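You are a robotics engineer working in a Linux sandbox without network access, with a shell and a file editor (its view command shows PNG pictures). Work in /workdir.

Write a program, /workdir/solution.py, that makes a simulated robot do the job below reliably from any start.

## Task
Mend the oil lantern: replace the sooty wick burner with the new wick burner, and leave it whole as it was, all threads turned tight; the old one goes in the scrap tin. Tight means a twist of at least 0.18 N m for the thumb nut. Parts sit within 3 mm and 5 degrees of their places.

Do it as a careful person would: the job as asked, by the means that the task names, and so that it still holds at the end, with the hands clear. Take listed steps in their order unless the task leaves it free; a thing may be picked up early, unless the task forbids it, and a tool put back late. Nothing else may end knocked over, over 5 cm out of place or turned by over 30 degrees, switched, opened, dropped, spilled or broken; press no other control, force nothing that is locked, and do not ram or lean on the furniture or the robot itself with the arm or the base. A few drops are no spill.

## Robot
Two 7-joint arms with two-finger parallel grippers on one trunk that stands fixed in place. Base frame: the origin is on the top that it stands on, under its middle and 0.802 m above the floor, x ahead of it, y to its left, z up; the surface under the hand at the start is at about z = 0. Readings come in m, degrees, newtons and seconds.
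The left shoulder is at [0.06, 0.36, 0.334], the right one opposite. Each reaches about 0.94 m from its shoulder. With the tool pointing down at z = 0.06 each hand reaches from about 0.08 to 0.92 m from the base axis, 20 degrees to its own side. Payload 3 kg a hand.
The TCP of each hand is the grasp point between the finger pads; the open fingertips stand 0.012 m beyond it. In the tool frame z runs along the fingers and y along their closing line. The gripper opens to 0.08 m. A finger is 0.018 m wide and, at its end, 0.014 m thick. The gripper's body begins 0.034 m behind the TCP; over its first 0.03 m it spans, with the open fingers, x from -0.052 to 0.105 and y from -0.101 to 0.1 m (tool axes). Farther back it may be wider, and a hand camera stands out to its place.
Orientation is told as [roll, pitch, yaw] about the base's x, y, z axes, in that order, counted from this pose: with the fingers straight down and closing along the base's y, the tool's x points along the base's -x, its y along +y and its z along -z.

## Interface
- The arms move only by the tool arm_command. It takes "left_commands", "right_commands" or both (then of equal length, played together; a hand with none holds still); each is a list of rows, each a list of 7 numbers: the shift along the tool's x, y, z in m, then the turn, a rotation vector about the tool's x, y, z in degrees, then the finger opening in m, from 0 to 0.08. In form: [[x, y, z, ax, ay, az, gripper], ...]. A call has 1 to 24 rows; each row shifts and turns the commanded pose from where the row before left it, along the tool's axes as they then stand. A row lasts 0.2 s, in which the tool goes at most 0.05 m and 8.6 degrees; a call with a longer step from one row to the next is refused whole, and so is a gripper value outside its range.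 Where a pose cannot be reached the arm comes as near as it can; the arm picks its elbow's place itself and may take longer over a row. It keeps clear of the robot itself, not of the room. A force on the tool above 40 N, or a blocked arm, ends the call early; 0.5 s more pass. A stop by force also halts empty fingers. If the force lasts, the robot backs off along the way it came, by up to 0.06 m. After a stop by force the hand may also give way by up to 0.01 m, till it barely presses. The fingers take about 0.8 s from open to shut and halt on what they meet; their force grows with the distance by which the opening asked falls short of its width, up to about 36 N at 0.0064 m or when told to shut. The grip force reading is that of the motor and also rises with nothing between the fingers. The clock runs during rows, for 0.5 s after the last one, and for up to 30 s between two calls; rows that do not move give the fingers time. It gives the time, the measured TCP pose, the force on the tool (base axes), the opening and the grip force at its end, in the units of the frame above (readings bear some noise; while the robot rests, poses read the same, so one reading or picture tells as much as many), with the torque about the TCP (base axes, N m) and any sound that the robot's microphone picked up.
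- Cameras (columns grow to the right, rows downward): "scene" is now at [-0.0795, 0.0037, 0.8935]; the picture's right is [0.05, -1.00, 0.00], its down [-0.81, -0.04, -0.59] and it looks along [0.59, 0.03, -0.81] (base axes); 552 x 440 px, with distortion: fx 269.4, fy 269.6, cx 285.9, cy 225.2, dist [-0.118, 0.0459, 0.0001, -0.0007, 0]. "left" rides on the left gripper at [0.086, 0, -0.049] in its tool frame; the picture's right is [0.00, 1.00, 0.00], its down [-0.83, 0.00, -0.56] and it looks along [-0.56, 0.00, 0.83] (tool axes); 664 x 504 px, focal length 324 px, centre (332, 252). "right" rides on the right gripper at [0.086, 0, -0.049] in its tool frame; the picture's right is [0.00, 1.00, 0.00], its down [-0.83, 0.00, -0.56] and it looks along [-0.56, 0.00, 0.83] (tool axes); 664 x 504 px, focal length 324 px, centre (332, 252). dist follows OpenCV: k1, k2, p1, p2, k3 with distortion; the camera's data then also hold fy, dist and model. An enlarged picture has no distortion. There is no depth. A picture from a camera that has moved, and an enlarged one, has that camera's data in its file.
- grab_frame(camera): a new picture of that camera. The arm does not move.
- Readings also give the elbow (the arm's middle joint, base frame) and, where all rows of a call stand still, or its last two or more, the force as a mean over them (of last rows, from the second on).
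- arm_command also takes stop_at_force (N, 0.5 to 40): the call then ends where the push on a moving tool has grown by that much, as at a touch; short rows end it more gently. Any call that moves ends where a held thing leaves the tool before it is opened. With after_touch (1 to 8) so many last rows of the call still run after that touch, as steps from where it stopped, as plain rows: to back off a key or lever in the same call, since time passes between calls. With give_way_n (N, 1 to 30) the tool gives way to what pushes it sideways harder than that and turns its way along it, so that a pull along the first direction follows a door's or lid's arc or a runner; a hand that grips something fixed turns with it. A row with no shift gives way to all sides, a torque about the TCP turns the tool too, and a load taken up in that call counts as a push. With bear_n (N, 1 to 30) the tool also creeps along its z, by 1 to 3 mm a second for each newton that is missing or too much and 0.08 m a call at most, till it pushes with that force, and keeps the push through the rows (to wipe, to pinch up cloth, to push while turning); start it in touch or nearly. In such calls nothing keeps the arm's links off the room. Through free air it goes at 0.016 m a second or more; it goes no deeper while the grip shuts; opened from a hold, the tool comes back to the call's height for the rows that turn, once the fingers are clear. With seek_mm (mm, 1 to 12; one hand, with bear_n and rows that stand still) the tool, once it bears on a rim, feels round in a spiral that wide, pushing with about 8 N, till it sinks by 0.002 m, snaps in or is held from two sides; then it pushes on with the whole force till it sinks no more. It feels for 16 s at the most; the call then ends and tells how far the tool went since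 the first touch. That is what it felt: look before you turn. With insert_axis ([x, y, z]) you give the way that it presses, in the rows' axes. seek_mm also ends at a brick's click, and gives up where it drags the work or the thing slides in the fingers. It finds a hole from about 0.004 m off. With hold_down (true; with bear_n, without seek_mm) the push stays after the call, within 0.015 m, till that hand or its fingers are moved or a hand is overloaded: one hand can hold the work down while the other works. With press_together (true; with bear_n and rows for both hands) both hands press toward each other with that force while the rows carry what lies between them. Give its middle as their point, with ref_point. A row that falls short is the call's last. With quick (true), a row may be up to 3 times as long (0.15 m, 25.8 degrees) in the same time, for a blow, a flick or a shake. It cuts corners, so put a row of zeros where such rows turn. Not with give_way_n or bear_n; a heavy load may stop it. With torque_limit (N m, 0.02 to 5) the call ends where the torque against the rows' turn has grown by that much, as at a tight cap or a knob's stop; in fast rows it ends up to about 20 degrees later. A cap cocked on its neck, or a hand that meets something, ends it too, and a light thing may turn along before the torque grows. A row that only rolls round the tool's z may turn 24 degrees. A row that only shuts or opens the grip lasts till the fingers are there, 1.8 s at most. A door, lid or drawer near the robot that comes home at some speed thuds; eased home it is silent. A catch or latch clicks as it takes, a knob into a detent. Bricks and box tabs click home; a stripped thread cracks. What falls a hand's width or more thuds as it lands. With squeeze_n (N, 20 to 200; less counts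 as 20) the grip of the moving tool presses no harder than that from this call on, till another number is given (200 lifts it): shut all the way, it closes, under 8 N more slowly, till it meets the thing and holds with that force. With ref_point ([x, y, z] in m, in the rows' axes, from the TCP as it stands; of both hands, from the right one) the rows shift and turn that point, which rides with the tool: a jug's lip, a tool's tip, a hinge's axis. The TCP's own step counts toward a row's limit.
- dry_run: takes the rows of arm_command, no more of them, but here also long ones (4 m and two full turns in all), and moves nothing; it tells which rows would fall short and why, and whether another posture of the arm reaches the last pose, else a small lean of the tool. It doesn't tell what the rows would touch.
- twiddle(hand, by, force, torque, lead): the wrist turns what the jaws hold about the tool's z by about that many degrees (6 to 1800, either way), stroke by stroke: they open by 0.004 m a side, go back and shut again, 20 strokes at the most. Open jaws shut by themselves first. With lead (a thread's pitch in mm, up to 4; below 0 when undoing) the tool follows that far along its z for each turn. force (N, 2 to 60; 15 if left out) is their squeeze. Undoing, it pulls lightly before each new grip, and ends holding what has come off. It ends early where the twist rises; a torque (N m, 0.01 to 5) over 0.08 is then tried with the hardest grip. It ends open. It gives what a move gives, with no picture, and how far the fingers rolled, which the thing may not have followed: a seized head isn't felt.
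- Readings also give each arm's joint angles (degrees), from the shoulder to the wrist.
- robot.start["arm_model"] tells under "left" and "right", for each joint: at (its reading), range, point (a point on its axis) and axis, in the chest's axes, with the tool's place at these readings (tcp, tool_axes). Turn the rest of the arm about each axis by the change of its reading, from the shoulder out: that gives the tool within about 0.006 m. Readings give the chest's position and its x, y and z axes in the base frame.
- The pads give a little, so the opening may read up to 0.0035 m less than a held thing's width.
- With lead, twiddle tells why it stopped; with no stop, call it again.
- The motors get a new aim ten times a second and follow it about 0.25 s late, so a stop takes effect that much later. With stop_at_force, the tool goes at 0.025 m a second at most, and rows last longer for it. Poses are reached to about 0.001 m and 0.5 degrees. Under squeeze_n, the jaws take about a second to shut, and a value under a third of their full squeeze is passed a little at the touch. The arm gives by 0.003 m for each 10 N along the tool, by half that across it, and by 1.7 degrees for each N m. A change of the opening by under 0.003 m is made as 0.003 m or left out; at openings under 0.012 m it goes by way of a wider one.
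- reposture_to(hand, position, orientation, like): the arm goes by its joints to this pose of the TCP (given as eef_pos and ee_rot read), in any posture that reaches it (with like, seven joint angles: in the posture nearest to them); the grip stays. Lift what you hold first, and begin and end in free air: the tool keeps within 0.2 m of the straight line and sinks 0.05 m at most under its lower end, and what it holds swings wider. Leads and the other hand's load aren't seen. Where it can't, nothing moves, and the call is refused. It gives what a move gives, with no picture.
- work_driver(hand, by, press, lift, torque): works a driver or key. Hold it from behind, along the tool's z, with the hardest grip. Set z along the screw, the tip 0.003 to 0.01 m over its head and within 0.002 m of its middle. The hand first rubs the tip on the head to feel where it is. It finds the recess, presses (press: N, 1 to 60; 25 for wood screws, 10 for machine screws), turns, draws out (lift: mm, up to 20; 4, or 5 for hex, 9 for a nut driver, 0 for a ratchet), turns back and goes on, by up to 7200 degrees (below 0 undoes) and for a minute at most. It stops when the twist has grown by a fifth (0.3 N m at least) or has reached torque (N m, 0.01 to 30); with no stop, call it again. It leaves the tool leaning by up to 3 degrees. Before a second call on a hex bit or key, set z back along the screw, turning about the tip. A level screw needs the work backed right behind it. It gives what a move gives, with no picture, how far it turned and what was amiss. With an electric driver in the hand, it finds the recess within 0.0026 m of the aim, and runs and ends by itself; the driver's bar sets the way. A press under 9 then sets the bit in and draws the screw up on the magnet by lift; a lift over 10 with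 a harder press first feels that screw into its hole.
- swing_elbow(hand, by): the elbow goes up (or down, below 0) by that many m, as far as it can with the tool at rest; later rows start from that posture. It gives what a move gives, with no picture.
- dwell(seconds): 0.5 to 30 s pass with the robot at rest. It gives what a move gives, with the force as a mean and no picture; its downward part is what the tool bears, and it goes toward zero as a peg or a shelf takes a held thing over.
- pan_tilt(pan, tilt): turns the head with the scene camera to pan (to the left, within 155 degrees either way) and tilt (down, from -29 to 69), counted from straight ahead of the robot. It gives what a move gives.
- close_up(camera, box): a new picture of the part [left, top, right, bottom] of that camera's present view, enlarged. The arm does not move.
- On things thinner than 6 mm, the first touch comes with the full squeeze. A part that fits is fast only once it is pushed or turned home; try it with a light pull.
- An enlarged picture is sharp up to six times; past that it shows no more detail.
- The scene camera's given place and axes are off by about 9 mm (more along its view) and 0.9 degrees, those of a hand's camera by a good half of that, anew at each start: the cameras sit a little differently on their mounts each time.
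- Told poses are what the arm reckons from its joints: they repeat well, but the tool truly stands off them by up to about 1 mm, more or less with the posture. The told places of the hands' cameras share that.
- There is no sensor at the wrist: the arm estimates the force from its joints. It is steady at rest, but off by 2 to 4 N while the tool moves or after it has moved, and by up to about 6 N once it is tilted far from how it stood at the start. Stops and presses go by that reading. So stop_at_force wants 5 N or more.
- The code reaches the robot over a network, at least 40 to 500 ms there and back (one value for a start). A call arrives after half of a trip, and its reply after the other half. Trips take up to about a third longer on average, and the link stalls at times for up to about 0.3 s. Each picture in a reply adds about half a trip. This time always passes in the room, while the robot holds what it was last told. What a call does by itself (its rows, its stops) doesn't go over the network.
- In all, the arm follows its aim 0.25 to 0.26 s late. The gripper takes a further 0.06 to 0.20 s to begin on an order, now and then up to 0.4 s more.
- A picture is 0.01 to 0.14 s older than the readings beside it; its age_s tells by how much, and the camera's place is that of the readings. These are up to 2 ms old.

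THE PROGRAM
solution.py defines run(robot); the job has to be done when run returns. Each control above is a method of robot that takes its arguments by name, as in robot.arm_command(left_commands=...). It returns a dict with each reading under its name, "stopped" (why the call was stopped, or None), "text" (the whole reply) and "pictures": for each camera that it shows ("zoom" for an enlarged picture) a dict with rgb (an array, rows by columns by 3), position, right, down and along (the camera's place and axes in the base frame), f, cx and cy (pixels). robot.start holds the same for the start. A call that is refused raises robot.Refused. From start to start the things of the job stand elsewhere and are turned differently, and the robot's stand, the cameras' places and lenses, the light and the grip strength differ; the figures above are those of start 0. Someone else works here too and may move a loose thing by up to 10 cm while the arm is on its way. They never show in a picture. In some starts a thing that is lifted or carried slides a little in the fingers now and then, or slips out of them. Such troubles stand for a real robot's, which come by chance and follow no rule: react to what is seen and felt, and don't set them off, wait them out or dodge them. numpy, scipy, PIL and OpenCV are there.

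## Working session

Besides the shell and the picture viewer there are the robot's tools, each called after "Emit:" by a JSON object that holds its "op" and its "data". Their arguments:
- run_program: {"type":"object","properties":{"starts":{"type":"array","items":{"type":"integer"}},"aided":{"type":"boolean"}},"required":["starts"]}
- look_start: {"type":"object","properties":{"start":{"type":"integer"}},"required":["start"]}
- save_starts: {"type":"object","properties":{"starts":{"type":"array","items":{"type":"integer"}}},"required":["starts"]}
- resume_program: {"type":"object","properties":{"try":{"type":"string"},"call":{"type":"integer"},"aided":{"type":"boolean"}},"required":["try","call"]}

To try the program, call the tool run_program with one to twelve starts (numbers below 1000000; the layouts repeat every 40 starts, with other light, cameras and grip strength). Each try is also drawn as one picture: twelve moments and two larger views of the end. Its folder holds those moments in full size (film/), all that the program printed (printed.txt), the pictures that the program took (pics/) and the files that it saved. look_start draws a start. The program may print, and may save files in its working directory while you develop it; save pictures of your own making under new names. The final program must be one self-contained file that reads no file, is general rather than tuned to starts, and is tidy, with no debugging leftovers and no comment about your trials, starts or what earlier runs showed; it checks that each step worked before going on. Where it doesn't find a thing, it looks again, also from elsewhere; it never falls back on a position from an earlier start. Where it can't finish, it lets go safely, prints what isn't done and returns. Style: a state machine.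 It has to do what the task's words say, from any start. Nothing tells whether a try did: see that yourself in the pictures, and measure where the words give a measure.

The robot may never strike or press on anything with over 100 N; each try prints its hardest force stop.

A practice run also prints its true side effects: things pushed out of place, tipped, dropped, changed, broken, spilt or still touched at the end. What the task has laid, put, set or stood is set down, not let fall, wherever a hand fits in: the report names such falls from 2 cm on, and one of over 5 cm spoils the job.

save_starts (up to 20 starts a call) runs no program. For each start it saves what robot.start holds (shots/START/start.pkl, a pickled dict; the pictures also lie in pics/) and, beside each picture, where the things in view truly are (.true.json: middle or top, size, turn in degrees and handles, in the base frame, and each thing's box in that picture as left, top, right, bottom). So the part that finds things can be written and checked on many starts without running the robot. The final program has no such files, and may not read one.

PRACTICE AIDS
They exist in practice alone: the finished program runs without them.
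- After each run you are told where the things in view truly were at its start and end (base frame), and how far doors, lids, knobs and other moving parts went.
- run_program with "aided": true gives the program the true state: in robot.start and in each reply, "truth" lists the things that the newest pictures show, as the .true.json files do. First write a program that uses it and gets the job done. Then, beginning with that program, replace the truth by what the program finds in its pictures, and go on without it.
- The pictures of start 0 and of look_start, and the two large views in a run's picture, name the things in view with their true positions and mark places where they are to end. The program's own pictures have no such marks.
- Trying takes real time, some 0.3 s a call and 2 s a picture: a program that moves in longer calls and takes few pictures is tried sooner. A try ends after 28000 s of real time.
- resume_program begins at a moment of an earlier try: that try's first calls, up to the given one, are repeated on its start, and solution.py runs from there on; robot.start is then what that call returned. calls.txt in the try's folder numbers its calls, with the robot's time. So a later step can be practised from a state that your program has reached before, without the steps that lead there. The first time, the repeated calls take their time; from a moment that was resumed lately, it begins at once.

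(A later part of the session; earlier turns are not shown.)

```bash
cd /workdir; sed -n 1120,1665p dev/core.py
```

```text
    def take(self, thing, pose, target):
        """Brings the open fingers round the thing at this pose, takes hold of it and lifts it, unless it is caught."""
        self.go(target, 0.005, stop_at_force=8)
        self.pinch(thing)
        self.now_holding(thing, pose)
        caught = self.hand.move(self.hand.aim @ rigid((0, 0, 0.05 if thing.astray else 0.02)), 0.003, stop_at_force=10)
        self.check_grip()
        if caught:
            self.hand.move(target, 0.003, stop_at_force=20)
            self.open_fingers()
            thing.astray = self.lantern_lost = True
            raise Setback(f"the {thing.name} is caught on something")
        self.rise(0.01)

    def now_holding(self, thing, pose):
        if thing.kind is not HOOD and not thing.astray:
            pose = stance(pose[:3, 3], yaw_of(self.hand.pose))
        self.held, self.grasp = thing, inv(self.hand.pose) @ pose
        thing.pose, thing.fitted, thing.fell, thing.missed = pose, False, False, 0

    def lower(self, target, beyond=0.002):
        """Lowers the held thing till it bears, twice if that was early; tells how far above the target that was."""
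        for _ in range(2):
            self.hand.press(self.hand.aim[2, 3] - target[2, 3] + beyond, 5)
            self.check_grip()
            short = self.hand.pose[2, 3] - target[2, 3]
            if short < 0.0015:
                break
        return short

    def set_down(self, target, floor):
        """Sets the held thing down by touch, on a floor at this height, with the hand over this target.

        If it touches early at one place after another, nothing is in its way: it has slid down in the fingers.
        """
        thing, leeway = self.held, 0.012 * min(1 + len(self.bench.blocked), 5)
        gap = min(lowest(thing.kind.shape, target @ self.grasp), target[2, 3] - 0.015) - floor
        target = raised(target, -gap)
        self.travel(raised(target, leeway + 0.035))
        self.go(raised(target, leeway + 0.01), 0.005, stop_at_force=8)
        if self.lower(target, 0.008) > leeway:
            self.bench.blocked.append(target)
            raise Setback(f"the {thing.name} touches down too early")
        pose = self.hand.pose @ self.grasp
        thing.pose = pose if thing.astray else stance((*pose[:2, 3], floor), yaw_of(pose))
        self.let_go()

    def open_fingers(self):
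        self.hand.row_to(raised(self.hand.aim, max(self.hand.pose[2, 3] - self.hand.aim[2, 3], 0)))
        self.hand.grip(self.held.kind.gap)
        self.held = None

    def let_go(self):
        kind = self.held.kind
        self.open_fingers()
        self.go(raised(self.hand.aim, kind.height - kind.grip + 0.035), 0.01)

    def holding_at(self, pose, yaw):
        """The pose of the hand, at about this yaw, that brings the held thing to that upright pose."""
        return stance(pose[:3, 3], yaw + 90 * round(yaw_of(self.grasp) / 90)) @ inv(self.grasp)

    def hover_over(self, thing):
        self.travel(stance(thing.pose[:3, 3] + (0, 0, thing.kind.height + 0.035), self.bench.pick_yaw(thing)))

    def hover_at_seat(self, thing, turn=0):
        """Brings the hand over a thing's seat and checks where the lantern is; gives the yaw to work at.

        With something in it, the hand goes a little farther, so that the camera sees past that.
        """
        bench, beyond = self.bench, rigid((0.025 + 0.3 * thing.kind.height if self.held else 0, 0, 0))
        for _ in range(3):
            over = *bench.seat_of(thing)[:2, 3], self.travel_height()
            self.travel(stance(over, bench.seat_yaw(thing) + turn) @ beyond)
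            view = self.look()
            if self.held:
                self.see_held(view)
            if self.see_lantern(view) < 0.004:
                return bench.seat_yaw(thing) + turn
        raise Setback("the lantern does not keep still")

    def feel_in(self, target, lead_in):
        """Tries the held thing on its seat at one spot after another; tells whether it went in."""
        for peck in PECKS:
            above = raised(target, lead_in + 0.004) @ peck
            if self.hand.aim[2, 3] < above[2, 3]:
                self.go(raised(self.hand.aim, above[2, 3] - self.hand.aim[2, 3]), 0.002)
            self.go(raised(above, 0.001), 0.002, stop_at_force=8)
            short = self.lower(target)
            if short < min(0.45 * lead_in, 0.003):
                return True
            if short > lead_in + 0.003:
                break
        return False

    def dip_in(self, target):
        """Leads the chimney into its ring edge first, so that the ring's wall centres it; tells whether it went in."""
        edge = target @ self.grasp @ rigid((0, 0.0275, 0))

        def tilted(slide, lift, tilt):
            return edge @ rigid((0, slide, lift), (-tilt, 0, 0)) @ inv(edge) @ target

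        self.go(tilted(-0.004, CHIMNEY.lead_in + 0.004, 10), 0.003, stop_at_force=8)
        self.lower(tilted(-0.004, 0.005, 10))
        lift = self.hand.pose[2, 3] - tilted(-0.004, 0, 10)[2, 3] + 0.0005
        for slide, tilt in ((0.001, 10), (0.0015, 5), (0.002, 0)):
            self.go(tilted(slide, lift, tilt), 0.002, stop_at_force=12)
        return self.lower(target) < 0.003

    # ---- working a nut

    def centre_on(self, nut, turn):
        """Measures the nut on its stud and brings the open fingers round it, at this turn from the posts' line."""
        for _ in range(3):
            view = self.look()
            self.see_lantern(view)
            pose = self.see_seated(nut, [view])
            yaws = self.bench.within_wrist(pose[:3, 3], [yaw_of(self.bench.lantern)], STROKE / 2 - 5)
            yaws = [yaw + turn for yaw in yaws if abs(yaw + turn - yaw_of(self.hand.aim)) < 60]
            if not yaws:
                raise Setback("the lantern has turned farther than the wrist can follow")
            target = stance(pose[:3, 3] + (0, 0, NUT.grip), yaws[0])
            if self.hand.aim[2, 3] - target[2, 3] < 0.01:
                self.go(target, 0.005)
                return pose
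            self.go(target, 0.005, stop_at_force=8)
        raise Setback(f"the fingers do not get round the {nut.name}")

    def stroke(self, nut, angle, **limit):
        """Turns the nut, lets go and turns back; tells whether the limit cut that short."""
        start = yaw_of(self.hand.aim)
        self.pinch(nut)
        self.hand.roll(angle)
        stopped = bool(limit) and self.hand.send(**limit)
        self.roll_back(start)
        return stopped

    def roll_back(self, yaw):
        self.hand.gap = NUT.gap
        self.hand.row()
        self.hand.roll(yaw - yaw_of(self.hand.aim))
        self.hand.send()

    def comes_free(self, nut, pose):
        """Lifts the nut a little. If the lantern comes along, it puts both back."""
        self.pinch(nut)
        self.see_lantern(self.look())
        self.now_holding(nut, pose)
        start = self.hand.aim
        self.go(raised(start, 0.004), 0.001)
        view, shape = self.look(), self.bench.lantern_shape()
        view.screen(points_of(NUT.shape, view.hand @ self.grasp))
        stayed, came = (fit([view], shape, raised(self.bench.lantern, lift), TURNING, (4, 3, 2)) for lift in (0, 0.004))
        if came.quality > stayed.quality:
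            self.go(start, 0.001)
            self.held, nut.fitted = None, True
            self.hand.grip(NUT.gap)
        return not nut.fitted

    def twist(self):
        """Rolls the hand on by a small step; gives the torque that the wrist then reads."""
        self.hand.roll(-STROKE / 9, 5)
        self.hand.send()
        return self.hand.reading("wrist_torque")[2]

    def turn_till_tight(self, nut, idle):
        """Makes one stroke in small steps, bearing down so that the lantern stays put.

        The nut is tight once the wrist feels the twist and the nut holds against the hand, that is,
        its knurls force the jaws apart or the lantern stirs. To drag the lantern round takes more than that twist.
        """
        before, twists, widths = yaw_of(self.bench.lantern), [], [self.pinch(nut)]
        self.hand.row_to(raised(self.hand.aim, -0.0025))
        for step in range(9):
            twists.append(self.twist() - idle)
            widths.append(self.hand.width)
            if step % 2 or max(twists) > 0.75 * TIGHT:
                self.see_lantern(self.look())
                dragged = turn_between(yaw_of(self.bench.lantern), before)
                holds = widths[-1] - min(widths) > 0.0005 or dragged > 2.5
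                if holds and max(twists) > TIGHT or dragged > 8:
                    return True
        return False

    # ---- states of the job

    def survey(self):
        """Moves the left hand out of the way, and finds the board and the lantern."""
        bench = self.bench
        Hand(self.robot, "left").move(stance(IDLE_PLACE))
        self.travel(stance(SURVEY_PLACES[0]))
        self.mount, self.grey = np.eye(4), grey_of(self.robot.grab_frame(camera="right")["pictures"]["right"])
        self.overview = self.look_over_table()
        middles = lattice(0.62 + ticks(0.1, 0.1), ticks(0.2, 0.1) - 0.15, (LEVEL,))
        guesses = [stance(middle, yaw) for middle in middles for yaw in ticks(12, 3)]
        board = locate(self.overview, BOARD, guesses, lattice(ticks(0.05, 0.01), ticks(0.05, 0.01)), TURNING, blur=5)
        bench.board = board.pose
        view = self.overview[self.visits[State.SURVEY] % len(self.overview)]
        lantern = search([view], bench.lantern_shape(), bench.all_over(), np.arange(-20, 160, 15), blur=5)
        if board.quality < 0.1 or lantern.quality < 0.25:
            raise Setback("cannot find the lantern on the board")
        bench.lantern = lantern.pose
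        return State.CALIBRATE

    def calibrate(self):
        """Finds where the camera really sits on the hand, from views of the lantern all round."""
        bench, shape, views = self.bench, self.bench.lantern_shape(), []
        for yaw, aside, height in ((-20, 0.06, 0.29), (40, -0.06, 0.29), (110, 0.06, 0.27), (190, -0.05, 0.27),
                                   (160, 0, 0.23), (85, 0, 0.23), (10, 0, 0.23)):
            self.travel(bench.leaning(np.r_[bench.lantern[:2, 3] + aside * unit(yaw + 90), height], yaw))
            views.append(self.look())
            if len(views) == 1:
                bench.lantern = search(views, shape, [bench.lantern[:3, 3]], yaw_of(bench.lantern) + ticks(10, 5)).pose
        seen = fit(views, shape, bench.lantern, TURNING, (30, 30, 20, 15, 10, 6, 4, 3, 2, 2), (0.01,) * 3 + (1,) * 3)
        if seen.quality < 0.7:
            raise Setback("the views of the lantern do not agree")
        bench.lantern, self.mount = seen.pose, inv(views[0].told) @ views[0].camera
        self.first_yaw = yaw_of(seen.pose)
        self.overview += views
        return State.TAKE_STOCK

    def take_stock(self):
        """Finds the tin, the new burner and the bare parts of the board, and allots the parking spots."""
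        bench, views = self.bench, self.overview
        for view in views:
            view.camera = view.told @ self.mount
        bench.board = fit(views[:len(SURVEY_PLACES)], BOARD, bench.board, TURNING, (12, 8, 4, 2)).pose
        cells = carry(bench.board, lattice(*(ticks(half - 0.015, 0.005) for half in BOARD_HALF)))
        bare = np.zeros(len(cells), bool)
        for view in views:
            pixels = view.pixels(cells)
            bare |= view.shows(pixels) & (sample(view.cue("grey"), pixels[:, None])[:, 0] > 0.7)
            for part in bench.lantern_shape():
                view.screen(carry(bench.lantern, part.points))
        tin = search(views, TIN, bench.all_over(), np.arange(0, 180, 15), blur=5)
        if tin.quality < 0.3:
            raise Setback("cannot find the scrap tin")
        new = search(views, NEW_BURNER.shape, bench.all_over())
        bench.tin, bench.new.pose, bench.new.astray = tin.pose, new.pose, new.quality < NEW_BURNER.sure
        if not bench.new.astray:
            bare |= norm(cells - new.pose[:3, 3], axis=1) < NEW_BURNER.radius + 0.006
        bench.clutter = cells[~bare, :2]
        for thing in (bench.chimney, bench.hood, *bench.nuts):
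            thing.spot = bench.free_spot(thing)
        return State.NEXT_TASK

    def next_task(self):
        """Chooses the state for the first open task, from how its thing now lies."""
        if not self.tasks:
            return State.FIND_LANTERN if self.lantern_lost else State.INSPECT
        thing, goal = self.tasks[0]
        if not self.held and self.hand.gap != thing.kind.gap:
            self.hand.grip(thing.kind.gap)
        self.rise(0.01)
        self.unwind()
        if self.lantern_lost:
            return State.FIND_LANTERN
        if self.held:
            return State.STAND_UP if thing.astray and goal is not State.SCRAP else goal
        if thing.astray:
            return State.HUNT
        if not thing.fitted:
            return State.APPROACH
        if thing.kind is NUT:
            return State.SCREW_DOWN if goal is State.FIT else State.UNSCREW
        return self.task_done() if goal is State.FIT and not thing.fell else State.TAKE_OFF

    def unscrew(self):
        """Runs a nut up its stud, and some strokes on to be sure. One that is at the top already is only lifted."""
        nut, goal = self.tasks[0]
        self.hover_at_seat(nut, -STROKE / 2)
        spare = None
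        for _ in range(24):
            pose = self.centre_on(nut, -STROKE / 2)
            at_top = nut.rise > THREAD_LENGTH - 0.0007
            spare = 4 * (not at_top) if spare is None else spare - at_top
            if spare <= 0 and self.comes_free(nut, pose):
                self.go(raised(self.hand.aim, 0.01), 0.002, stop_at_force=12)
                self.rise(0.01)
                return goal
            for _ in range(2):
                self.stroke(nut, STROKE)
        raise Setback(f"the {nut.name} does not come loose")

    def take_off(self):
        thing, goal = self.tasks[0]
        yaw = self.hover_at_seat(thing)
        seat = self.bench.seat_of(thing)
        self.take(thing, seat, stance(seat[:3, 3] + (0, 0, thing.kind.grip), yaw))
        return goal

    def approach(self):
        """Looks at a standing thing from a little way off, and again from right above it."""
        thing = self.tasks[0].thing
        self.see_standing(thing, self.look_at(thing.pose[:3, 3], self.bench.pick_yaw(thing)))
        if not self.bench.stands_free(thing):
            thing.missed += 1
            return State.HUNT
        self.hover_over(thing)
        self.see_standing(thing, self.look(), leeway=0.008)
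        return State.PICK_UP

    def pick_up(self):
        thing, goal = self.tasks[0]
        self.take(thing, thing.pose, stance(thing.pose[:3, 3] + (0, 0, thing.kind.grip), yaw_of(self.hand.aim)))
        return goal

    def park(self):
        """Stands the held thing on a bare spot of the board, and sees that it stays there."""
        thing = self.held
        thing.spot = self.bench.free_spot(thing)
        self.set_down(self.holding_at(rigid(thing.spot), self.bench.best_yaw(thing.spot, thing)), LEVEL)
        self.see_standing(thing, self.look())
        return self.task_done()

    def scrap(self):
        """Looks for the tin afresh and sets the held burner down in it."""
        bench, old = self.bench, self.held
        places = bench.tin[:3, 3] + lattice(ticks(0.1, 0.1), ticks(0.1, 0.1))
        views = [self.look_at(bench.tin[:3, 3], bench.bearing(bench.tin[:3, 3]))]
        if self.visits[State.SCRAP] > 1:
            views, places = views + self.look_over_table(), bench.all_over()
        seen = search(views, TIN, places, np.arange(0, 180, 15), blur=5)
        if seen.quality < 0.3:
            raise Setback("cannot find the scrap tin")
        bench.tin = seen.pose
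        yaw = bench.best_yaw(bench.tin[:3, 3], old, [yaw_of(bench.tin) + 90])
        self.set_down(bench.leaning(bench.tin[:3, 3], yaw), LEVEL + TIN_FLOOR)
        if old.astray:
            return State.HUNT
        self.see_standing(old, self.look())
        return self.task_done() if bench.is_in_tin(old) else State.HUNT

    def fit(self):
        """Feels the held thing into its seat. A nut is started on its thread before it is let go."""
        thing, bench = self.held, self.bench
        is_nut, lead_in = thing.kind is NUT, thing.kind.lead_in
        thing.rise = THREAD_LENGTH * is_nut
        yaw = self.hover_at_seat(thing, STROKE / 2 * is_nut)
        target = self.holding_at(bench.seat_of(thing), yaw)
        self.go(raised(target, self.hand.aim[2, 3] - target[2, 3]))
        self.go(raised(target, lead_in + 0.012), 0.005, stop_at_force=8)
        if not (self.dip_in(target) if thing is bench.chimney else self.feel_in(target, lead_in)):
            thing.astray = self.visits[State.FIT] % 2 == 0  # every other time, it is taken afresh
            raise Setback(f"the {thing.name} does not go into its place")
        thing.fitted = True
        if is_nut:
            axis = (self.hand.aim @ self.grasp)[:3, 3]
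            for _ in range(12):
                self.hand.row_to(rigid(axis, (0, 0, -STROKE / 12)) @ rigid(-axis) @ self.hand.aim)
            self.hand.send()
            self.open_fingers()
            self.roll_back(yaw)
            return State.SCREW_DOWN
        self.let_go()
        if thing is not bench.chimney:  # the glass does not show against the base; the hood's seating proves it
            self.see_seated(thing, [self.look()])
        return self.task_done()

    def screw_down(self):
        """Runs a nut down its stud, watching it sink, till it is nearly home."""
        nut = self.tasks[0].thing
        if norm(self.hand.aim[:3, 3] - self.bench.seat_of(nut)[:3, 3]) > 0.025:
            self.hover_at_seat(nut, STROKE / 2)
        rises, stiff = [], False
        while len(rises) < 5 or rises[-5] - rises[-1] > 0.0008:
            self.centre_on(nut, STROKE / 2)
            rises.append(nut.rise)
            if stiff or nut.rise < 0.0013:
                return State.TIGHTEN
            stiff = any(self.stroke(nut, -STROKE, torque_limit=0.35) and nut.rise < 0.002 for _ in range(2))
        if nut.rise < 0.002:
            return State.TIGHTEN
        print(f"The {nut.name} does not run down its thread, so it is started again.")
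        return State.UNSCREW

    def tighten(self):
        """Reads the wrist's torque with open fingers, then twists the nut till it is tight and down."""
        nut, start = self.tasks[0].thing, yaw_of(self.hand.aim)
        idle = np.mean([self.twist() for _ in range(9)])
        self.roll_back(start)
        for _ in range(12):
            tight = self.turn_till_tight(nut, idle)
            self.hand.grip(NUT.gap)
            self.roll_back(start)
            if tight:
                self.see_seated(nut, [self.look()])
                if nut.rise < 0.002:
                    self.rise(0.01)
                    nut.rise = 0.0
                    return self.task_done()
            self.centre_on(nut, STROKE / 2)
        raise Setback(f"the {nut.name} does not tighten")

    def inspect(self):
        """Looks at the finished lantern from all round, and takes up again what does not sit in its place."""
        bench = self.bench
        views = self.look_around(bench.lantern[:3, 3])
        self.see_lantern(views[1])
        for thing in (bench.hood, *bench.nuts):
            self.tasks.append(Task(thing, State.FIT))
            if abs(self.see_seated(thing, views) - bench.lantern @ thing.seat)[:3, 3].max() > 0.003:
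                raise Setback(f"the {thing.name} does not sit in its place")
            self.tasks.pop()
        if abs(turn_between(self.first_yaw, yaw_of(bench.lantern))) > MAX_TURN:
            return State.TURN_BACK
        print("The lantern is mended.")
        return State.WITHDRAW

    def withdraw(self):
        """Sets down what the hand still holds, and takes the hand out of the way."""
        self.unwind()
        if self.held:
            spot = self.bench.free_spot(self.held)
            self.set_down(stance(spot, self.bench.best_yaw(spot, self.held)), LEVEL)
        if self.hand.gap == 0:
            self.hand.grip(min(self.hand.width + 0.012, FULLY_OPEN))
        self.travel(stance(SURVEY_PLACES[0]))
        return State.DONE

    # ---- states for putting things right

    def find_lantern(self):
        """Seeks the lantern all over the board. Unless the nuts show otherwise, it has turned by the lesser way."""
        bench, shape = self.bench, self.bench.lantern_shape()
        yaws = yaw_of(bench.lantern) + ticks(90, 15)
        rough = search(self.look_over_table(), shape, bench.all_over(), yaws, blur=5).pose
        views = self.look_around(rough[:3, 3])
        same, opposite = (fit(views, shape, rough @ stance((0, 0, 0), turn), TURNING) for turn in (0, 180))
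        seen = opposite if opposite.quality > same.quality + 0.04 else same
        if seen.quality < 0.3:
            raise Setback("cannot find the lantern")
        bench.lantern, self.lantern_lost = seen.pose, False
        return State.NEXT_TASK

    def hunt(self):
        """Looks for a stray thing around its last place, then all over the table, and sees how it lies."""
        bench, (thing, goal), kind = self.bench, self.tasks[0], self.tasks[0].thing.kind
        thing.astray, place, turn = True, np.r_[thing.pose[:2, 3], LEVEL], -15 * (self.visits[State.HUNT] % 3)
        self.unwind()
        views = self.look_around(place, turn)
        seen = self.see_fallen(thing, views, place + lattice((-0.05, 0.05), (-0.05, 0.05)))
        if seen.quality < kind.plain:
            everywhere = bench.all_over(0.1) - (0, 0, LEVEL / 2)
            lead = self.see_fallen(thing, views + self.look_over_table(), everywhere, tilts=(0, 90))
            middle = points_of(kind.shape, lead.pose).mean(0)
            place = np.r_[middle[:2], LEVEL]
            there = self.see_fallen(thing, self.look_around(place, turn), [place, place - (0, 0, LEVEL)])
            seen = max(seen, there, key=lambda sighting: sighting.quality)
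            if there.quality < kind.plain:
                self.doubtful = [*self.doubtful[-3:], middle]
            if seen.quality < max(0.7 * kind.plain, kind.sure):
                raise Setback(f"cannot find the {thing.name}")
        thing.pose = seen.pose
        rear = points_of(kind.shape, inv(bench.board) @ thing.pose)[:, 0].min()
        bench.gutter = np.clip(0.005 - rear - BOARD_HALF[0], GUTTER, 3 * GUTTER)
        if bench.is_seated(thing):
            thing.fitted, thing.astray = True, False
            thing.rise = max(thing.pose[2, 3] - (bench.lantern @ thing.seat)[2, 3], 0) * (thing.kind is NUT)
            return State.NEXT_TASK
        if goal is State.SCRAP and bench.is_in_tin(thing):
            return State.RETRIEVE if thing.fell and bench.way_to_take(thing) is not None else self.task_done()
        if not bench.stands_free(thing):
            return State.RETRIEVE
        thing.pose, thing.astray = stance((*thing.pose[:2, 3], LEVEL), yaw_of(thing.pose)), False
        if goal is State.PARK and norm((thing.pose - bench.lantern)[:2, 3]) > 0.1 + thing.kind.radius + 0.03:
            return self.task_done()
        if thing.missed < 2:
            return State.APPROACH
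        self.hover_over(thing)  # it hardly shows in a single view, so the views from all round have to do
        return State.PICK_UP

    def retrieve(self):
        """Takes hold of a stray thing as it lies, or first makes room for that."""
        thing, chimney = self.tasks[0].thing, self.bench.chimney
        thing.astray = True
        way = self.bench.way_to_take(thing)
        if way is None:
            if thing is not chimney and not chimney.fitted and norm((chimney.pose - thing.pose)[:2, 3]) < 0.12:
                self.tasks.insert(0, Task(chimney, State.PARK))
                raise Setback(f"the chimney stands too near the {thing.name}")
            return State.SHOVE
        target, gap = way
        self.hand.grip(gap)
        self.travel(raised(target @ rigid((0, 0, 0.05)), 0.03))
        self.go(target @ rigid((0, 0, 0.05)), 0.005, stop_at_force=8)
        self.take(thing, thing.pose, target)
        return State.NEXT_TASK

    def shove(self):
        """Pushes a thing that the fingers cannot get round into a better place."""
        bench, thing = self.bench, self.tasks[0].thing
        upturned = thing is bench.hood and tilt_of(thing.pose) > 130
        way = upturned and bench.way_to_tip(thing) or bench.way_to_shove(thing)
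        if bench.hood.fitted and (way is None or self.visits[State.SHOVE] > 4):
            return State.STRIP
        if way is None:
            raise Setback(f"there is no room to get at the {thing.name}")
        start, end = way
        self.hand.grip(0.0)
        self.travel(raised(start, 0.06))
        self.go(start, 0.005, stop_at_force=8)
        if self.hand.move(end, 0.004, stop_at_force=10):
            bench.blocked.append(end)
        thing.pose, self.lantern_lost = end @ inv(start) @ thing.pose, True
        self.go(start, 0.01)
        self.rise()
        return State.NEXT_TASK

    def strip(self):
        """Plans to take off whatever keeps the hand from a stray nut, to fetch it, and to go on from there."""
        bench, nut = self.bench, self.tasks[0].thing
        self.tasks = [*(Task(thing, State.PARK) for thing in (*bench.nuts, bench.hood, bench.chimney) if thing.fitted),
                      *(Task(thing, State.PARK) for thing in bench.nuts if thing.astray),
                      *(task for task in self.tasks if task.thing in (bench.old, bench.new)),
                      *(Task(thing, State.FIT) for thing in (bench.chimney, bench.hood, *bench.nuts))]
        self.visits.clear()
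        raise Setback(f"the {nut.name} lies too close to the lantern, which is taken apart first")

    def stand_up(self):
        self.set_down(self.bench.way_to_stand(self.held, self.grasp), LEVEL)
        return State.HUNT

    def turn_back(self):
        """Turns the whole lantern back by its knob, after the work on the nuts has dragged it round."""
        bench, turn = self.bench, turn_between(yaw_of(self.bench.lantern), self.first_yaw)
        knob = stance(bench.seat_of(bench.hood)[:3, 3] + (0, 0, HOOD.grip), bench.seat_yaw(bench.nuts[0]))
        self.hand.grip(HOOD.gap)
        self.travel(raised(knob, 0.04))
        self.go(knob, 0.005, stop_at_force=8)
        self.pinch(bench.hood)
        self.hand.roll(np.clip(turn, -40, 40), 2)
        self.hand.send()
        self.hand.grip(HOOD.gap)
        return State.FIND_LANTERN

    def give_up(self):
        for thing, goal in self.tasks:
            print(f"Not done: {goal.name.lower()} the {thing.name}.")
        if not self.tasks:
            print("Not done: the lantern did not pass the last look.")
        return State.WITHDRAW


def run(robot):
    Job(robot).run()
```

```bash
cd /workdir/dev; python3 story.py 064_start95 170 | tail -70; cat x16.py
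```

```text
064_start95 
  DROP (33,-45,180 t174 h-66 q0.2) (112,-140,26 t90 h-45) (112,-140,26 t91 h-45) retri#322 !SCRAP: hand was stopped on its way! 
  DROP (29,-49,172 t120 h-129 q0.2) (153,-166,26 t93 h-99) (152,-167,26 t89 h-101) retri#367 
  DROP (-3,-27,71 t123 h-88 q0.3) (-2,-27,73 t110 h-80 q0.3) (-5,-21,79 t30 h178 q0.3) !HUNT: cannot find sooty burner! (-1,-50,171 t120 h117 q0.2) (1,-14,74 t108 h47 q0.

# test: the held burner is laid on the lantern, off its middle, again and again
_DROPS = {'scrap': 4, 'fit': 2}; _rng = None
def _dropper(name):
    f = getattr(Job, name)
    def g(s):
        global _rng
        if _rng is None: _rng = np.random.default_rng(int(s.bench.lantern[0, 3] * 1e4) + 2)
        if not _DROPS[name]: return f(s)
        _DROPS[name] -= 1; s.visits.clear(); s.setbacks = 0; s.bench.blocked = []; s.doubtful = []
        b, th = s.bench, s.held; c = b.lantern[:3, 3]; ob = b.obstacles(th, c)
        for k in range(3000):
            xy = c[:2] + _rng.uniform(0.008, 0.03) * unit(_rng.uniform(0, 360))
            target = stance((*xy, 0), _rng.choice(b.within_wrist(c, [_rng.uniform(0, 180)])), _rng.uniform(-30, 40))
            target = raised(target, 0.0603 + _rng.uniform(0.004, 0.012 + 1e-5 * k) - lowest(th.kind.shape, target @ s.grasp))
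            if min(b.clearance(target @ rigid((0, 0, k2)), gap, ob) for gap in (0.03, 0.058) for k2 in (0, 0.03, 0.06)) > 0.002: break
        s.travel(raised(target @ rigid((0, 0, 0.06)), 0.04)); s.go(target @ rigid((0, 0, 0.06)), 0.01, stop_at_force=8); s.go(target, 0.005, stop_at_force=8)
        s.hand.grip(0.058); s.hand.move(target @ rigid((0, 0, 0.06)), 0.01); s.hand.move(raised(s.hand.aim, 0.2 - s.hand.aim[2, 3])); s.hand.grip(0.0)
        _log('TESTDROP', _fmt(target))
        s.held, th.pose, th.astray, th.fell = None, target @ s.grasp, True, True
        return State.NEXT_TASK
    setattr(Job, name, g)
_dropper('scrap'); _dropper('fit')
_td = Job.task_done
def _td2(s):
    last = s.tasks[0].thing is s.bench.new
    r = _td(s); return State.WITHDRAW if last else r
Job.task_done = _td2
MAX_VISITS = 8
_run = Job.unscrew
def _unscrew(s):
    s.visits[State.UNSCREW] = 0; return _run(s)
Job.unscrew = _unscrew
```

```bash
cd /workdir; ls runs/064_start95; grep -n "" runs/064_start95/log.txt | sed -n 1,400p | cut -c1-220 | tail -90
```

```text
calls.txt
film
film.png
log.txt
pics
printed.txt
recs.pkl
snaps.pkl
solution.py
311:#219 442s r 11r (549.8,-49.2,176.5) y56.5 p-0.0 r-0.0 e[-0.4  0.2 -0.3] [-0.1 -0.1 -0.2] F[-0.3  0.2  0.3] Tz0.17 w35.7/36 J16,18,17,120,-8,42,-19  
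312:#220 443s r 2r (549.8,-49.2,176.5) y56.5 p-0.0 r-0.0 e[-0.1  0.1 -0.4] [-0.  -0.1 -0.2] F[0.6 0.2 0.3] Tz0.12 w23.8/0 J16,18,17,120,-8,42,-19 sque200 
313:#221 446s r 11r (549.8,-49.2,176.5) y56.5 p-0.0 r-0.0 e[-0.3  0.2  0.2] [-0.  -0.1 -0.4] F[ 0.4  1.  -0.1] Tz0.16 w35.7/36 J16,18,17,121,-8,42,-18  
314:#222 T L(561,-100,10 y102) new(766,-219,10 y-172) ch(561,-100,50 y102) hd(561,-100,152 y102) n(746,-538,10 y143) n(550,-49,161 y-69) old(561,-101,50 y102) tin(651,167,10 y90)
315:    [75] see_lantern.fit [222] (560.5,-99.1,10.0) y101.2 p0.0 r0.0 q0.60 0.1s
316:    [76] see_seated.fit [222] (549.8,-49.1,160.6) y101.2 p0.0 r0.0 q0.84 0.0s
317:#223 447s r 2r (549.9,-49.1,177.6) y56.2 p-0.0 r0.0 e[-0.3 -0.2 -0. ] [-0.1 -0.1 -0.4] F[ 0.1  0.4 -0.4] Tz0.18 w35.7/36 J16,18,17,120,-8,42,-18  
318:#224 449s r 2r (549.7,-49.2,177.6) y56.1 p-0.1 r-0.2 e[-0.  -0.2 -0. ] [-0.  -0.  -0.2] F[ 0.8 -0.1 -0.2] Tz0.18 w24.6/0 J16,18,17,120,-8,42,-18 sque200 
319:#225 452s r 11r (549.7,-49.2,177.6) y56.1 p-0.1 r-0.2 e[-0.1 -0.4  0.1] [-0.  -0.1  0.2] F[ 0.6  0.  -0.1] Tz0.08 w35.7/36 J16,18,17,120,-7,42,-19  
320:#226 453s r 2r (549.7,-49.2,177.6) y56.1 p-0.1 r-0.2 e[-0.1 -0.4 -0. ] [ 0.1 -0.1  0.2] F[ 0.5  0.1 -0.1] Tz0.08 w23.8/0 J16,18,17,120,-7,42,-19 sque200 
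321:#227 456s r 11r (549.7,-49.2,177.6) y56.1 p-0.1 r-0.2 e[-0.1  0.  -0.1] [-0.1  0.1 -0. ] F[-0.6 -1.  -0.5] Tz0.17 w35.7/36 J16,18,17,120,-8,43,-18  
322:#228 T L(561,-100,10 y102) new(766,-219,10 y-172) ch(561,-100,50 y102) hd(561,-100,152 y102) n(746,-538,10 y143) n(549,-49,161 y111) old(561,-101,50 y102) tin(651,167,10 y90)
323:    [77] see_lantern.fit [228] (560.5,-99.6,10.0) y101.9 p0.0 r0.0 q0.69 0.1s
324:    [78] see_seated.fit [228] (549.5,-49.0,160.9) y101.9 p0.0 r0.0 q0.82 0.0s
325:#229 458s r 2r (549.5,-49.0,177.9) y56.9 p0.0 r-0.0 e[ 0.2 -0.1  0.7] [-0.2 -0.  -0.2] F[-0.1 -1.1 -0.5] Tz0.09 w35.7/36 J16,18,17,120,-8,43,-19  
326:#230 459s r 2r (549.6,-49.0,178.2) y56.8 p0.0 r-0.1 e[0.1 0.  0.3] [ 0.2 -0.  -0.1] F[ 0.  -0.9 -0.6] Tz0.05 w24.6/0 J16,18,17,120,-8,43,-19 sque200 
327:#231 462s r 11r (549.6,-49.0,178.2) y56.8 p0.0 r-0.1 e[ 0.2 -0.1 -0.2] [-0.2 -0.3  0.1] F[0.3 0.3 0.9] Tz0.09 w35.7/36 J16,18,17,120,-7,42,-19  
328:#232 464s r 2r (549.6,-49.0,178.2) y56.8 p0.0 r-0.1 e[ 0.2 -0.2 -0.3] [-0.1 -0.2  0.1] F[0.3 0.2 0.9] Tz0.09 w23.8/0 J16,18,17,120,-7,42,-19 sque200 
329:#233 467s r 11r (549.6,-49.0,178.2) y56.8 p0.0 r-0.1 e[-0.8  0.2 -0.4] [ 0.   0.1 -0.1] F[-0.5  0.  -0.1] Tz0.1 w35.7/36 J16,18,17,120,-8,43,-19  
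330:#234 T L(561,-100,10 y102) new(766,-219,10 y-172) ch(561,-100,50 y102) hd(561,-100,152 y102) n(746,-538,10 y143) n(550,-49,161 y-69) old(561,-101,50 y102) tin(651,167,10 y90)
331:    [79] see_lantern.fit [234] (560.2,-99.4,10.0) y101.7 p0.0 r0.0 q0.72 0.1s
332:    [80] see_seated.fit [234] (549.4,-48.7,161.1) y101.7 p0.0 r0.0 q0.81 0.0s
333:#235 468s r 2r (549.4,-48.8,178.1) y56.7 p0.0 r-0.0 e[-0.6 -0.  -0.2] [ 0.3  0.1 -0.2] F[-0.5 -0.1  0.2] Tz0.11 w35.7/36 J16,18,17,120,-8,43,-19  
334:#236 470s r 2r (549.1,-48.8,178.0) y56.8 p0.1 r-0.1 e[-0.1 -0.3 -0.1] [ 0.2  0.  -0.1] F[ 0.8 -1.5  0.3] Tz0.07 w24.6/0 J16,18,17,120,-8,43,-19 sque200 
335:#237 473s r 12r (549.1,-48.8,178.0) y56.8 p0.1 r-0.1 e[-0.   0.2 -0. ] [-0.   0.1  0.3] F[-0.1  0.5  1. ] Tz0.14 w35.7/36 J16,18,17,120,-7,43,-19  
336:#238 474s r 2r (549.1,-48.8,178.0) y56.8 p0.1 r-0.1 e[ 0.1 -0.  -0. ] [0.1 0.1 0.3] F[0.4 0.  0.9] Tz0.13 w23.8/0 J16,18,17,120,-7,43,-19 sque200 
337:#239 478s r 12r (549.1,-48.8,178.0) y56.8 p0.1 r-0.1 e[ 0.2 -0.   0.5] [-0.   0.1  0.2] F[-0.2  0.5 -0.4] Tz-0.04 w35.7/36 J16,18,17,120,-8,43,-19  
338:#240 T L(561,-100,10 y102) new(766,-219,10 y-172) ch(561,-100,50 y102) hd(561,-100,152 y102) n(746,-538,10 y143) n(549,-49,161 y111) old(561,-100,50 y102) tin(651,167,10 y90)
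339:    [81] see_lantern.fit [240] (560.4,-99.9,10.0) y102.2 p0.0 r0.0 q0.79 0.1s
340:    [82] see_seated.fit [240] (549.5,-48.8,161.0) y102.2 p0.0 r0.0 q0.83 0.0s
341:#241 479s r 2r (549.5,-48.8,178.0) y57.2 p0.0 r0.0 e[-0.2 -0.   0.4] [-0.3  0.2  0.1] F[-0.2  0.6 -0.4] Tz-0.03 w35.7/36 J16,18,17,120,-8,43,-19  
342:#242 480s r 2r (549.4,-48.8,178.2) y57.1 p0.1 r0.1 e[-0.1 -0.1  0.1] [-0.2 -0.3  0.3] F[-0.4  0.5 -0.5] Tz0.03 w24.6/0 J16,18,17,120,-7,43,-20 sque200 
343:#243 T L(561,-100,10 y102) new(766,-219,10 y-172) ch(561,-100,50 y102) hd(561,-100,152 y102) n(746,-538,10 y143) n(549,-49,161 y111) old(561,-100,50 y102) tin(651,167,10 y90)
344:    [83] see_lantern.fit [243] (560.3,-100.0,10.0) y102.1 p0.0 r0.0 q0.73 0.1s
345:#244 483s r 9r (549.4,-48.8,182.2) y57.1 p0.1 r0.1 e[ 0.1 -0.1 -0.1] [-0.2 -0.3  0.3] F[-0.4  1.1 -1.1] Tz0.11 w24.6/0 J16,17,17,120,-7,43,-20  
346:#245 T L(561,-100,10 y102) new(766,-219,10 y-172) ch(561,-100,50 y102) hd(561,-100,152 y102) n(746,-538,10 y143) n(550,-49,165 y111) old(561,-100,50 y102) tin(651,167,10 y90)
347:    [84] <genexpr>.fit [245] (560.7,-99.8,10.0) y101.7 p0.0 r0.0 q0.76 0.0s
348:    [85] <genexpr>.fit [245] (560.7,-101.1,14.0) y103.2 p0.0 r0.0 q0.62 0.0s
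349:#246 486s r 10r (549.5,-48.9,192.2) y57.0 p-0.0 r0.2 e[ 0.   0.1 -0.6] [-0.1 -0.2  0.2] F[-0.2  0.  -0.4] Tz0.06 w24.6/0 J15,16,18,120,-6,44,-20 stop12 
350:#247 488s r 9r (549.5,-48.8,232.5) y56.9 p-0.1 r0.3 e[-0.5  0.1 -0.2] [-0.  -0.1  0.1] F[-0.1  0.3 -0.8] Tz-0.1 w24.6/0 J15,13,18,118,-5,50,-21  
351:== PARK second thumb nut t=488 call 247
352:#248 492s r 15r (752.0,-122.9,232.5) y38.9 p-0.2 r0.4 e[0.9 1.3 0.2] [ 0.1  0.  -0.1] F[-0.2  0.7 -1. ] Tz0.1 w24.6/0 J12,39,10,77,-6,65,-17  
353:#249 495s r 12r (752.0,-122.9,74.3) y38.9 p-0.2 r0.4 e[ 0.2 -0.1  0.5] [ 0.1 -0.1 -0.1] F[0.4 2.1 0. ] Tz0.15 w24.6/0 J12,51,8,79,-8,50,-16  
354:#250 498s r 10r (752.0,-123.0,49.3) y38.9 p-0.2 r0.4 e[-0.1 -0.   0.5] [ 0.1 -0.1 -0.1] F[-0.4 -0.5  0.8] Tz0.15 w24.6/0 J13,54,8,78,-8,48,-16 stop8 
355:#251 502s r 21r (751.9,-122.8,19.5) y39.0 p-0.3 r0.4 e[ 0.4 -0.3  7.4] [ 0.  -0.  -0.1] F[-0.6 -0.2  0.8] Tz0.24 w24.6/0 J13,57,8,77,-9,46,-16 stop5 stopped in row 19 : the force on the tool changed by as much as was
356:#252 504s r 3r (751.9,-122.8,26.9) y39.0 p-0.3 r0.4 e[ 0.4 -0.3 -0.1] [ 0.  -0.  -0.1] F[-0.1 -0.1  0.3] Tz0.23 w35.7/36 J13,57,8,77,-9,46,-16  
357:#253 506s r 8r (751.9,-122.8,59.9) y39.0 p-0.3 r0.4 e[-0.   0.1  0.3] [ 0.  -0.  -0.1] F[-0.5  0.6 -0.7] Tz0.07 w35.7/36 J13,53,8,79,-8,49,-16  
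358:#254 T L(561,-100,10 y102) new(766,-219,10 y-172) ch(561,-100,50 y102) hd(561,-100,152 y102) n(746,-538,10 y143) n(752,-123,10 y94) old(561,-100,50 y102) tin(651,167,10 y90)
359:    [86] see_standing.search [254] (752.2,-123.0,10.0) y0.0 p0.0 r0.0 q0.72 0.0s
360:== NEXT_TASK hood t=506 call 254
361:#255 508s r 2r (751.9,-122.7,60.1) y39.0 p-0.3 r0.3 e[-0.1  0.   0. ] [ 0. -0. -0.] F[-0.6  0.6 -0.7] Tz0.07 w51.6/52 J13,53,8,79,-8,48,-16  
362:#256 512s r 21r (751.9,-122.8,227.2) y39.0 p-0.3 r0.3 e[ 0.2 -0.  -0.6] [ 0. -0. -0.] F[-0.5  0.7  0.8] Tz-0.03 w51.6/52 J12,39,10,77,-6,64,-17  
363:== TAKE_OFF hood t=512 call 256
364:#257 515s r 9r (560.3,-100.0,227.2) y12.1 p-0.0 r-0.0 e[-0.1 -0.3  0.1] [ 0.1  0.  -0.1] F[0.6 0.8 1.3] Tz0.16 w51.6/52 J18,10,10,122,-2,48,17  
365:#258 T L(561,-100,10 y102) new(766,-219,10 y-172) ch(561,-100,50 y102) hd(561,-100,152 y102) n(746,-538,10 y143) n(752,-123,10 y94) old(561,-100,50 y102) tin(651,167,10 y90)
366:    [87] see_lantern.fit [258] (560.2,-100.2,10.0) y101.8 p0.0 r0.0 q0.88 0.0s
367:#259 519s r 14r (560.2,-100.3,178.7) y11.8 p-0.0 r-0.0 e[0.3 0.1 0.3] [-0.1  0.2 -0.1] F[0.1 0.7 1. ] Tz0.26 w51.6/52 J18,15,9,124,-4,42,18 stop8 
368:#260 520s r 2r (560.3,-100.2,178.8) y11.8 p0.1 r-0.1 e[0.3 0.  0.2] [-0.1  0.  -0. ] F[0.2 0.6 1.2] Tz0.27 w36.8/0 J18,15,9,124,-4,42,18 sque200 
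369:#261 523s r 11r (560.4,-100.2,198.8) y11.8 p0.1 r-0.1 e[ 0.3 -0.4  0.1] [-0.1  0.  -0. ] F[ 0.2  0.7 -1.1] Tz-0.07 w36.8/0 J18,13,10,123,-3,44,18 stop10 
370:#262 525s r 6r (560.6,-100.4,218.8) y11.7 p0.1 r-0.1 e[0.1 0.5 0. ] [-0.   0.1 -0. ] F[ 0.1 -0.1 -1.3] Tz-0.14 w36.8/0 J18,11,10,122,-3,47,18  
371:== PARK hood t=525 call 262
372:#263 530s r 22r (604.7,-443.9,218.8) y-8.9 p0.1 r-0.1 e[ 0.7  0.3 -0.1] [ 0.2  0.2 -0.1] F[ 0.7  1.4 -1.2] Tz0.07 w36.8/0 J-2,9,-6,125,1,46,-1  
373:#264 533s r 11r (604.7,-443.9,84.8) y-8.9 p0.1 r-0.1 e[ 0.8  0.7 -0.1] [ 0.2 -0.2  0. ] F[0.3 1.5 0.3] Tz0.28 w36.8/0 J-3,24,-5,127,4,29,-3  
374:#265 536s r 9r (604.7,-443.9,59.8) y-8.9 p0.1 r-0.1 e[0.9 0.3 0.3] [ 0.2 -0.2  0. ] F[-0.7  0.7 -0.6] Tz0.16 w36.8/0 J-4,28,-5,126,5,26,-3 stop8 
375:#266 540s r 21r (605.1,-443.8,29.9) y-8.8 p-0.0 r-0.1 e[-0.1  0.2  7.7] [ 0.1 -0.1  0. ] F[-0.2  2.1  0.7] Tz0.21 w36.8/0 J-4,31,-4,125,5,24,-4 stop5 stopped in row 18 : the force on the tool changed by as much as wa
376:#267 541s r 3r (605.1,-443.8,37.6) y-8.8 p-0.0 r-0.1 e[-0.   0.2  0. ] [ 0.1 -0.1  0. ] F[0.1 1.8 0.7] Tz0.21 w51.9/52 J-4,31,-4,125,5,24,-4  
377:#268 544s r 9r (605.1,-443.8,84.1) y-8.8 p-0.0 r-0.1 e[-0.   0.  -0.3] [ 0.1 -0.1  0. ] F[0.  0.9 0.1] Tz-0.12 w51.9/52 J-3,25,-5,127,4,29,-3  
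378:#269 T L(561,-100,10 y102) new(766,-219,10 y-172) ch(561,-100,50 y102) hd(605,-444,10 y81) n(746,-538,10 y143) n(752,-123,10 y94) old(561,-100,50 y102)
379:    [88] see_standing.search [269] (605.4,-443.9,10.0) y81.3 p0.0 r0.0 q0.81 0.1s
380:== NEXT_TASK chimney t=544 call 269
381:#270 545s r 2r (605.1,-443.8,84.0) y-8.8 p-0.1 r-0.1 e[-0.   0.  -0.4] [ 0.1 -0.   0. ] F[0.  0.8 0.1] Tz-0.12 w80.0/80 J-3,25,-5,127,4,29,-3  
382:#271 549s r 16r (605.1,-443.8,203.0) y-8.8 p-0.1 r-0.1 e[ 0.2 -0.8 -0.3] [ 0.1 -0.   0. ] F[0.4 0.4 0.1] Tz-0.08 w80.0/80 J-2,10,-6,126,2,44,-1  
383:== TAKE_OFF chimney t=549 call 271
384:#272 553s r 15r (560.1,-100.3,203.0) y66.8 p0.0 r0.0 e[ 1.5 -0.   0.8] [0.1 0.2 0.4] F[ 0.4  0.3 -0.1] Tz0.1 w80.0/80 J14,13,14,123,-4,46,-37  
385:#273 T L(561,-100,10 y102) new(766,-219,10 y-172) ch(561,-100,50 y102) hd(605,-444,10 y81) n(746,-538,10 y143) n(752,-123,10 y94) old(561,-100,50 y102) tin(651,167,10 y90)
386:    [89] see_lantern.fit [273] (560.5,-100.4,10.0) y102.1 p0.0 r0.0 q0.70 0.0s
387:#274 557s r 17r (560.5,-100.4,141.0) y67.2 p-0.0 r0.0 e[0.9 0.4 0.3] [-0.4  0.1 -0.1] F[1.3 0.4 0.3] Tz0.23 w80.0/80 J14,19,13,124,-7,37,-34 stop8 
388:#275 559s r 2r (560.9,-100.2,141.2) y67.0 p0.0 r-0.0 e[0.5 0.2 0.2] [-0.2  0.1 -0.1] F[1.2 0.5 0.4] Tz0.24 w55.4/0 J14,19,13,124,-7,37,-34 sque20 
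389:#276 562s r 11r (560.9,-100.2,161.2) y67.0 p0.0 r-0.0 e[ 0.1 -0.4  0.6] [-0.2  0.1 -0.1] F[-0.6  1.1 -0.7] Tz-0.04 w55.4/0 J14,17,13,124,-6,40,-35 stop10 
390:#277 566s r 17r (561.0,-100.4,282.4) y66.9 p0.1 r-0.1 e[ 0.  -0.1  0.2] [-0.1  0.  -0. ] F[ 0.   1.  -2.9] Tz-0.14 w55.4/0 J13,6,15,119,-2,55,-38  
391:== PARK chimney t=566 call 277
392:#278 570s r 14r (564.0,-294.8,282.4) y-2.5 p0.1 r-0.1 e[ 0.8 -0.6 -0.4] [ 0.1 -0.2  0.2] F[ 0.3  1.6 -0.7] Tz0.16 w55.4/0 J3,-3,4,130,0,53,9  
393:#279 573s r 11r (564.0,-294.8,148.4) y-2.5 p0.1 r-0.1 e[-0.   0.2 -0.3] [ 0.2 -0.2  0.2] F[ 0.3  0.7 -0.1] Tz0.2 w55.4/0 J3,11,4,136,-1,34,11  
394:#280 575s r 9r (564.0,-294.8,123.4) y-2.5 p0.1 r-0.1 e[-0.6  0.1 -0.7] [-0.2  0.2  0.2] F[-1.2  0.9  0.5] Tz0.19 w55.4/0 J3,14,4,136,-2,30,11 stop8 
395:#281 579s r 20r (563.6,-294.8,92.6) y-2.6 p0.2 r0.0 e[0.3 0.4 9. ] [-0.1  0.1  0.1] F[-0.2  1.5  1. ] Tz0.21 w55.4/0 J3,17,4,136,-2,28,12 stop5 stopped in row 17 : the force on the tool changed by as much as was aske
396:#282 581s r 3r (563.6,-294.8,101.6) y-2.6 p0.2 r0.0 e[ 0.2  0.4 -0.1] [-0.1  0.1  0.1] F[0.2 1.5 0.6] Tz0.22 w80.0/80 J3,17,4,136,-2,28,12  
397:#283 583s r 9r (563.5,-294.7,145.6) y-2.6 p0.2 r0.0 e[ 0.5  0.2 -0.5] [-0.1  0.1  0.1] F[-0.8  1.   0.7] Tz-0.06 w80.0/80 J3,11,4,136,-1,34,11  
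398:#284 T L(561,-100,10 y102) new(766,-219,10 y-172) ch(563,-294,10 y32) hd(605,-444,10 y81) n(746,-538,10 y143) n(752,-123,10 y94) old(561,-100,50 y102)
399:    [90] see_standing.search [284] (562.5,-293.9,10.0) y0.0 p0.0 r0.0 q0.54 0.0s
400:== NEXT_TASK sooty burner t=583 call 284
```

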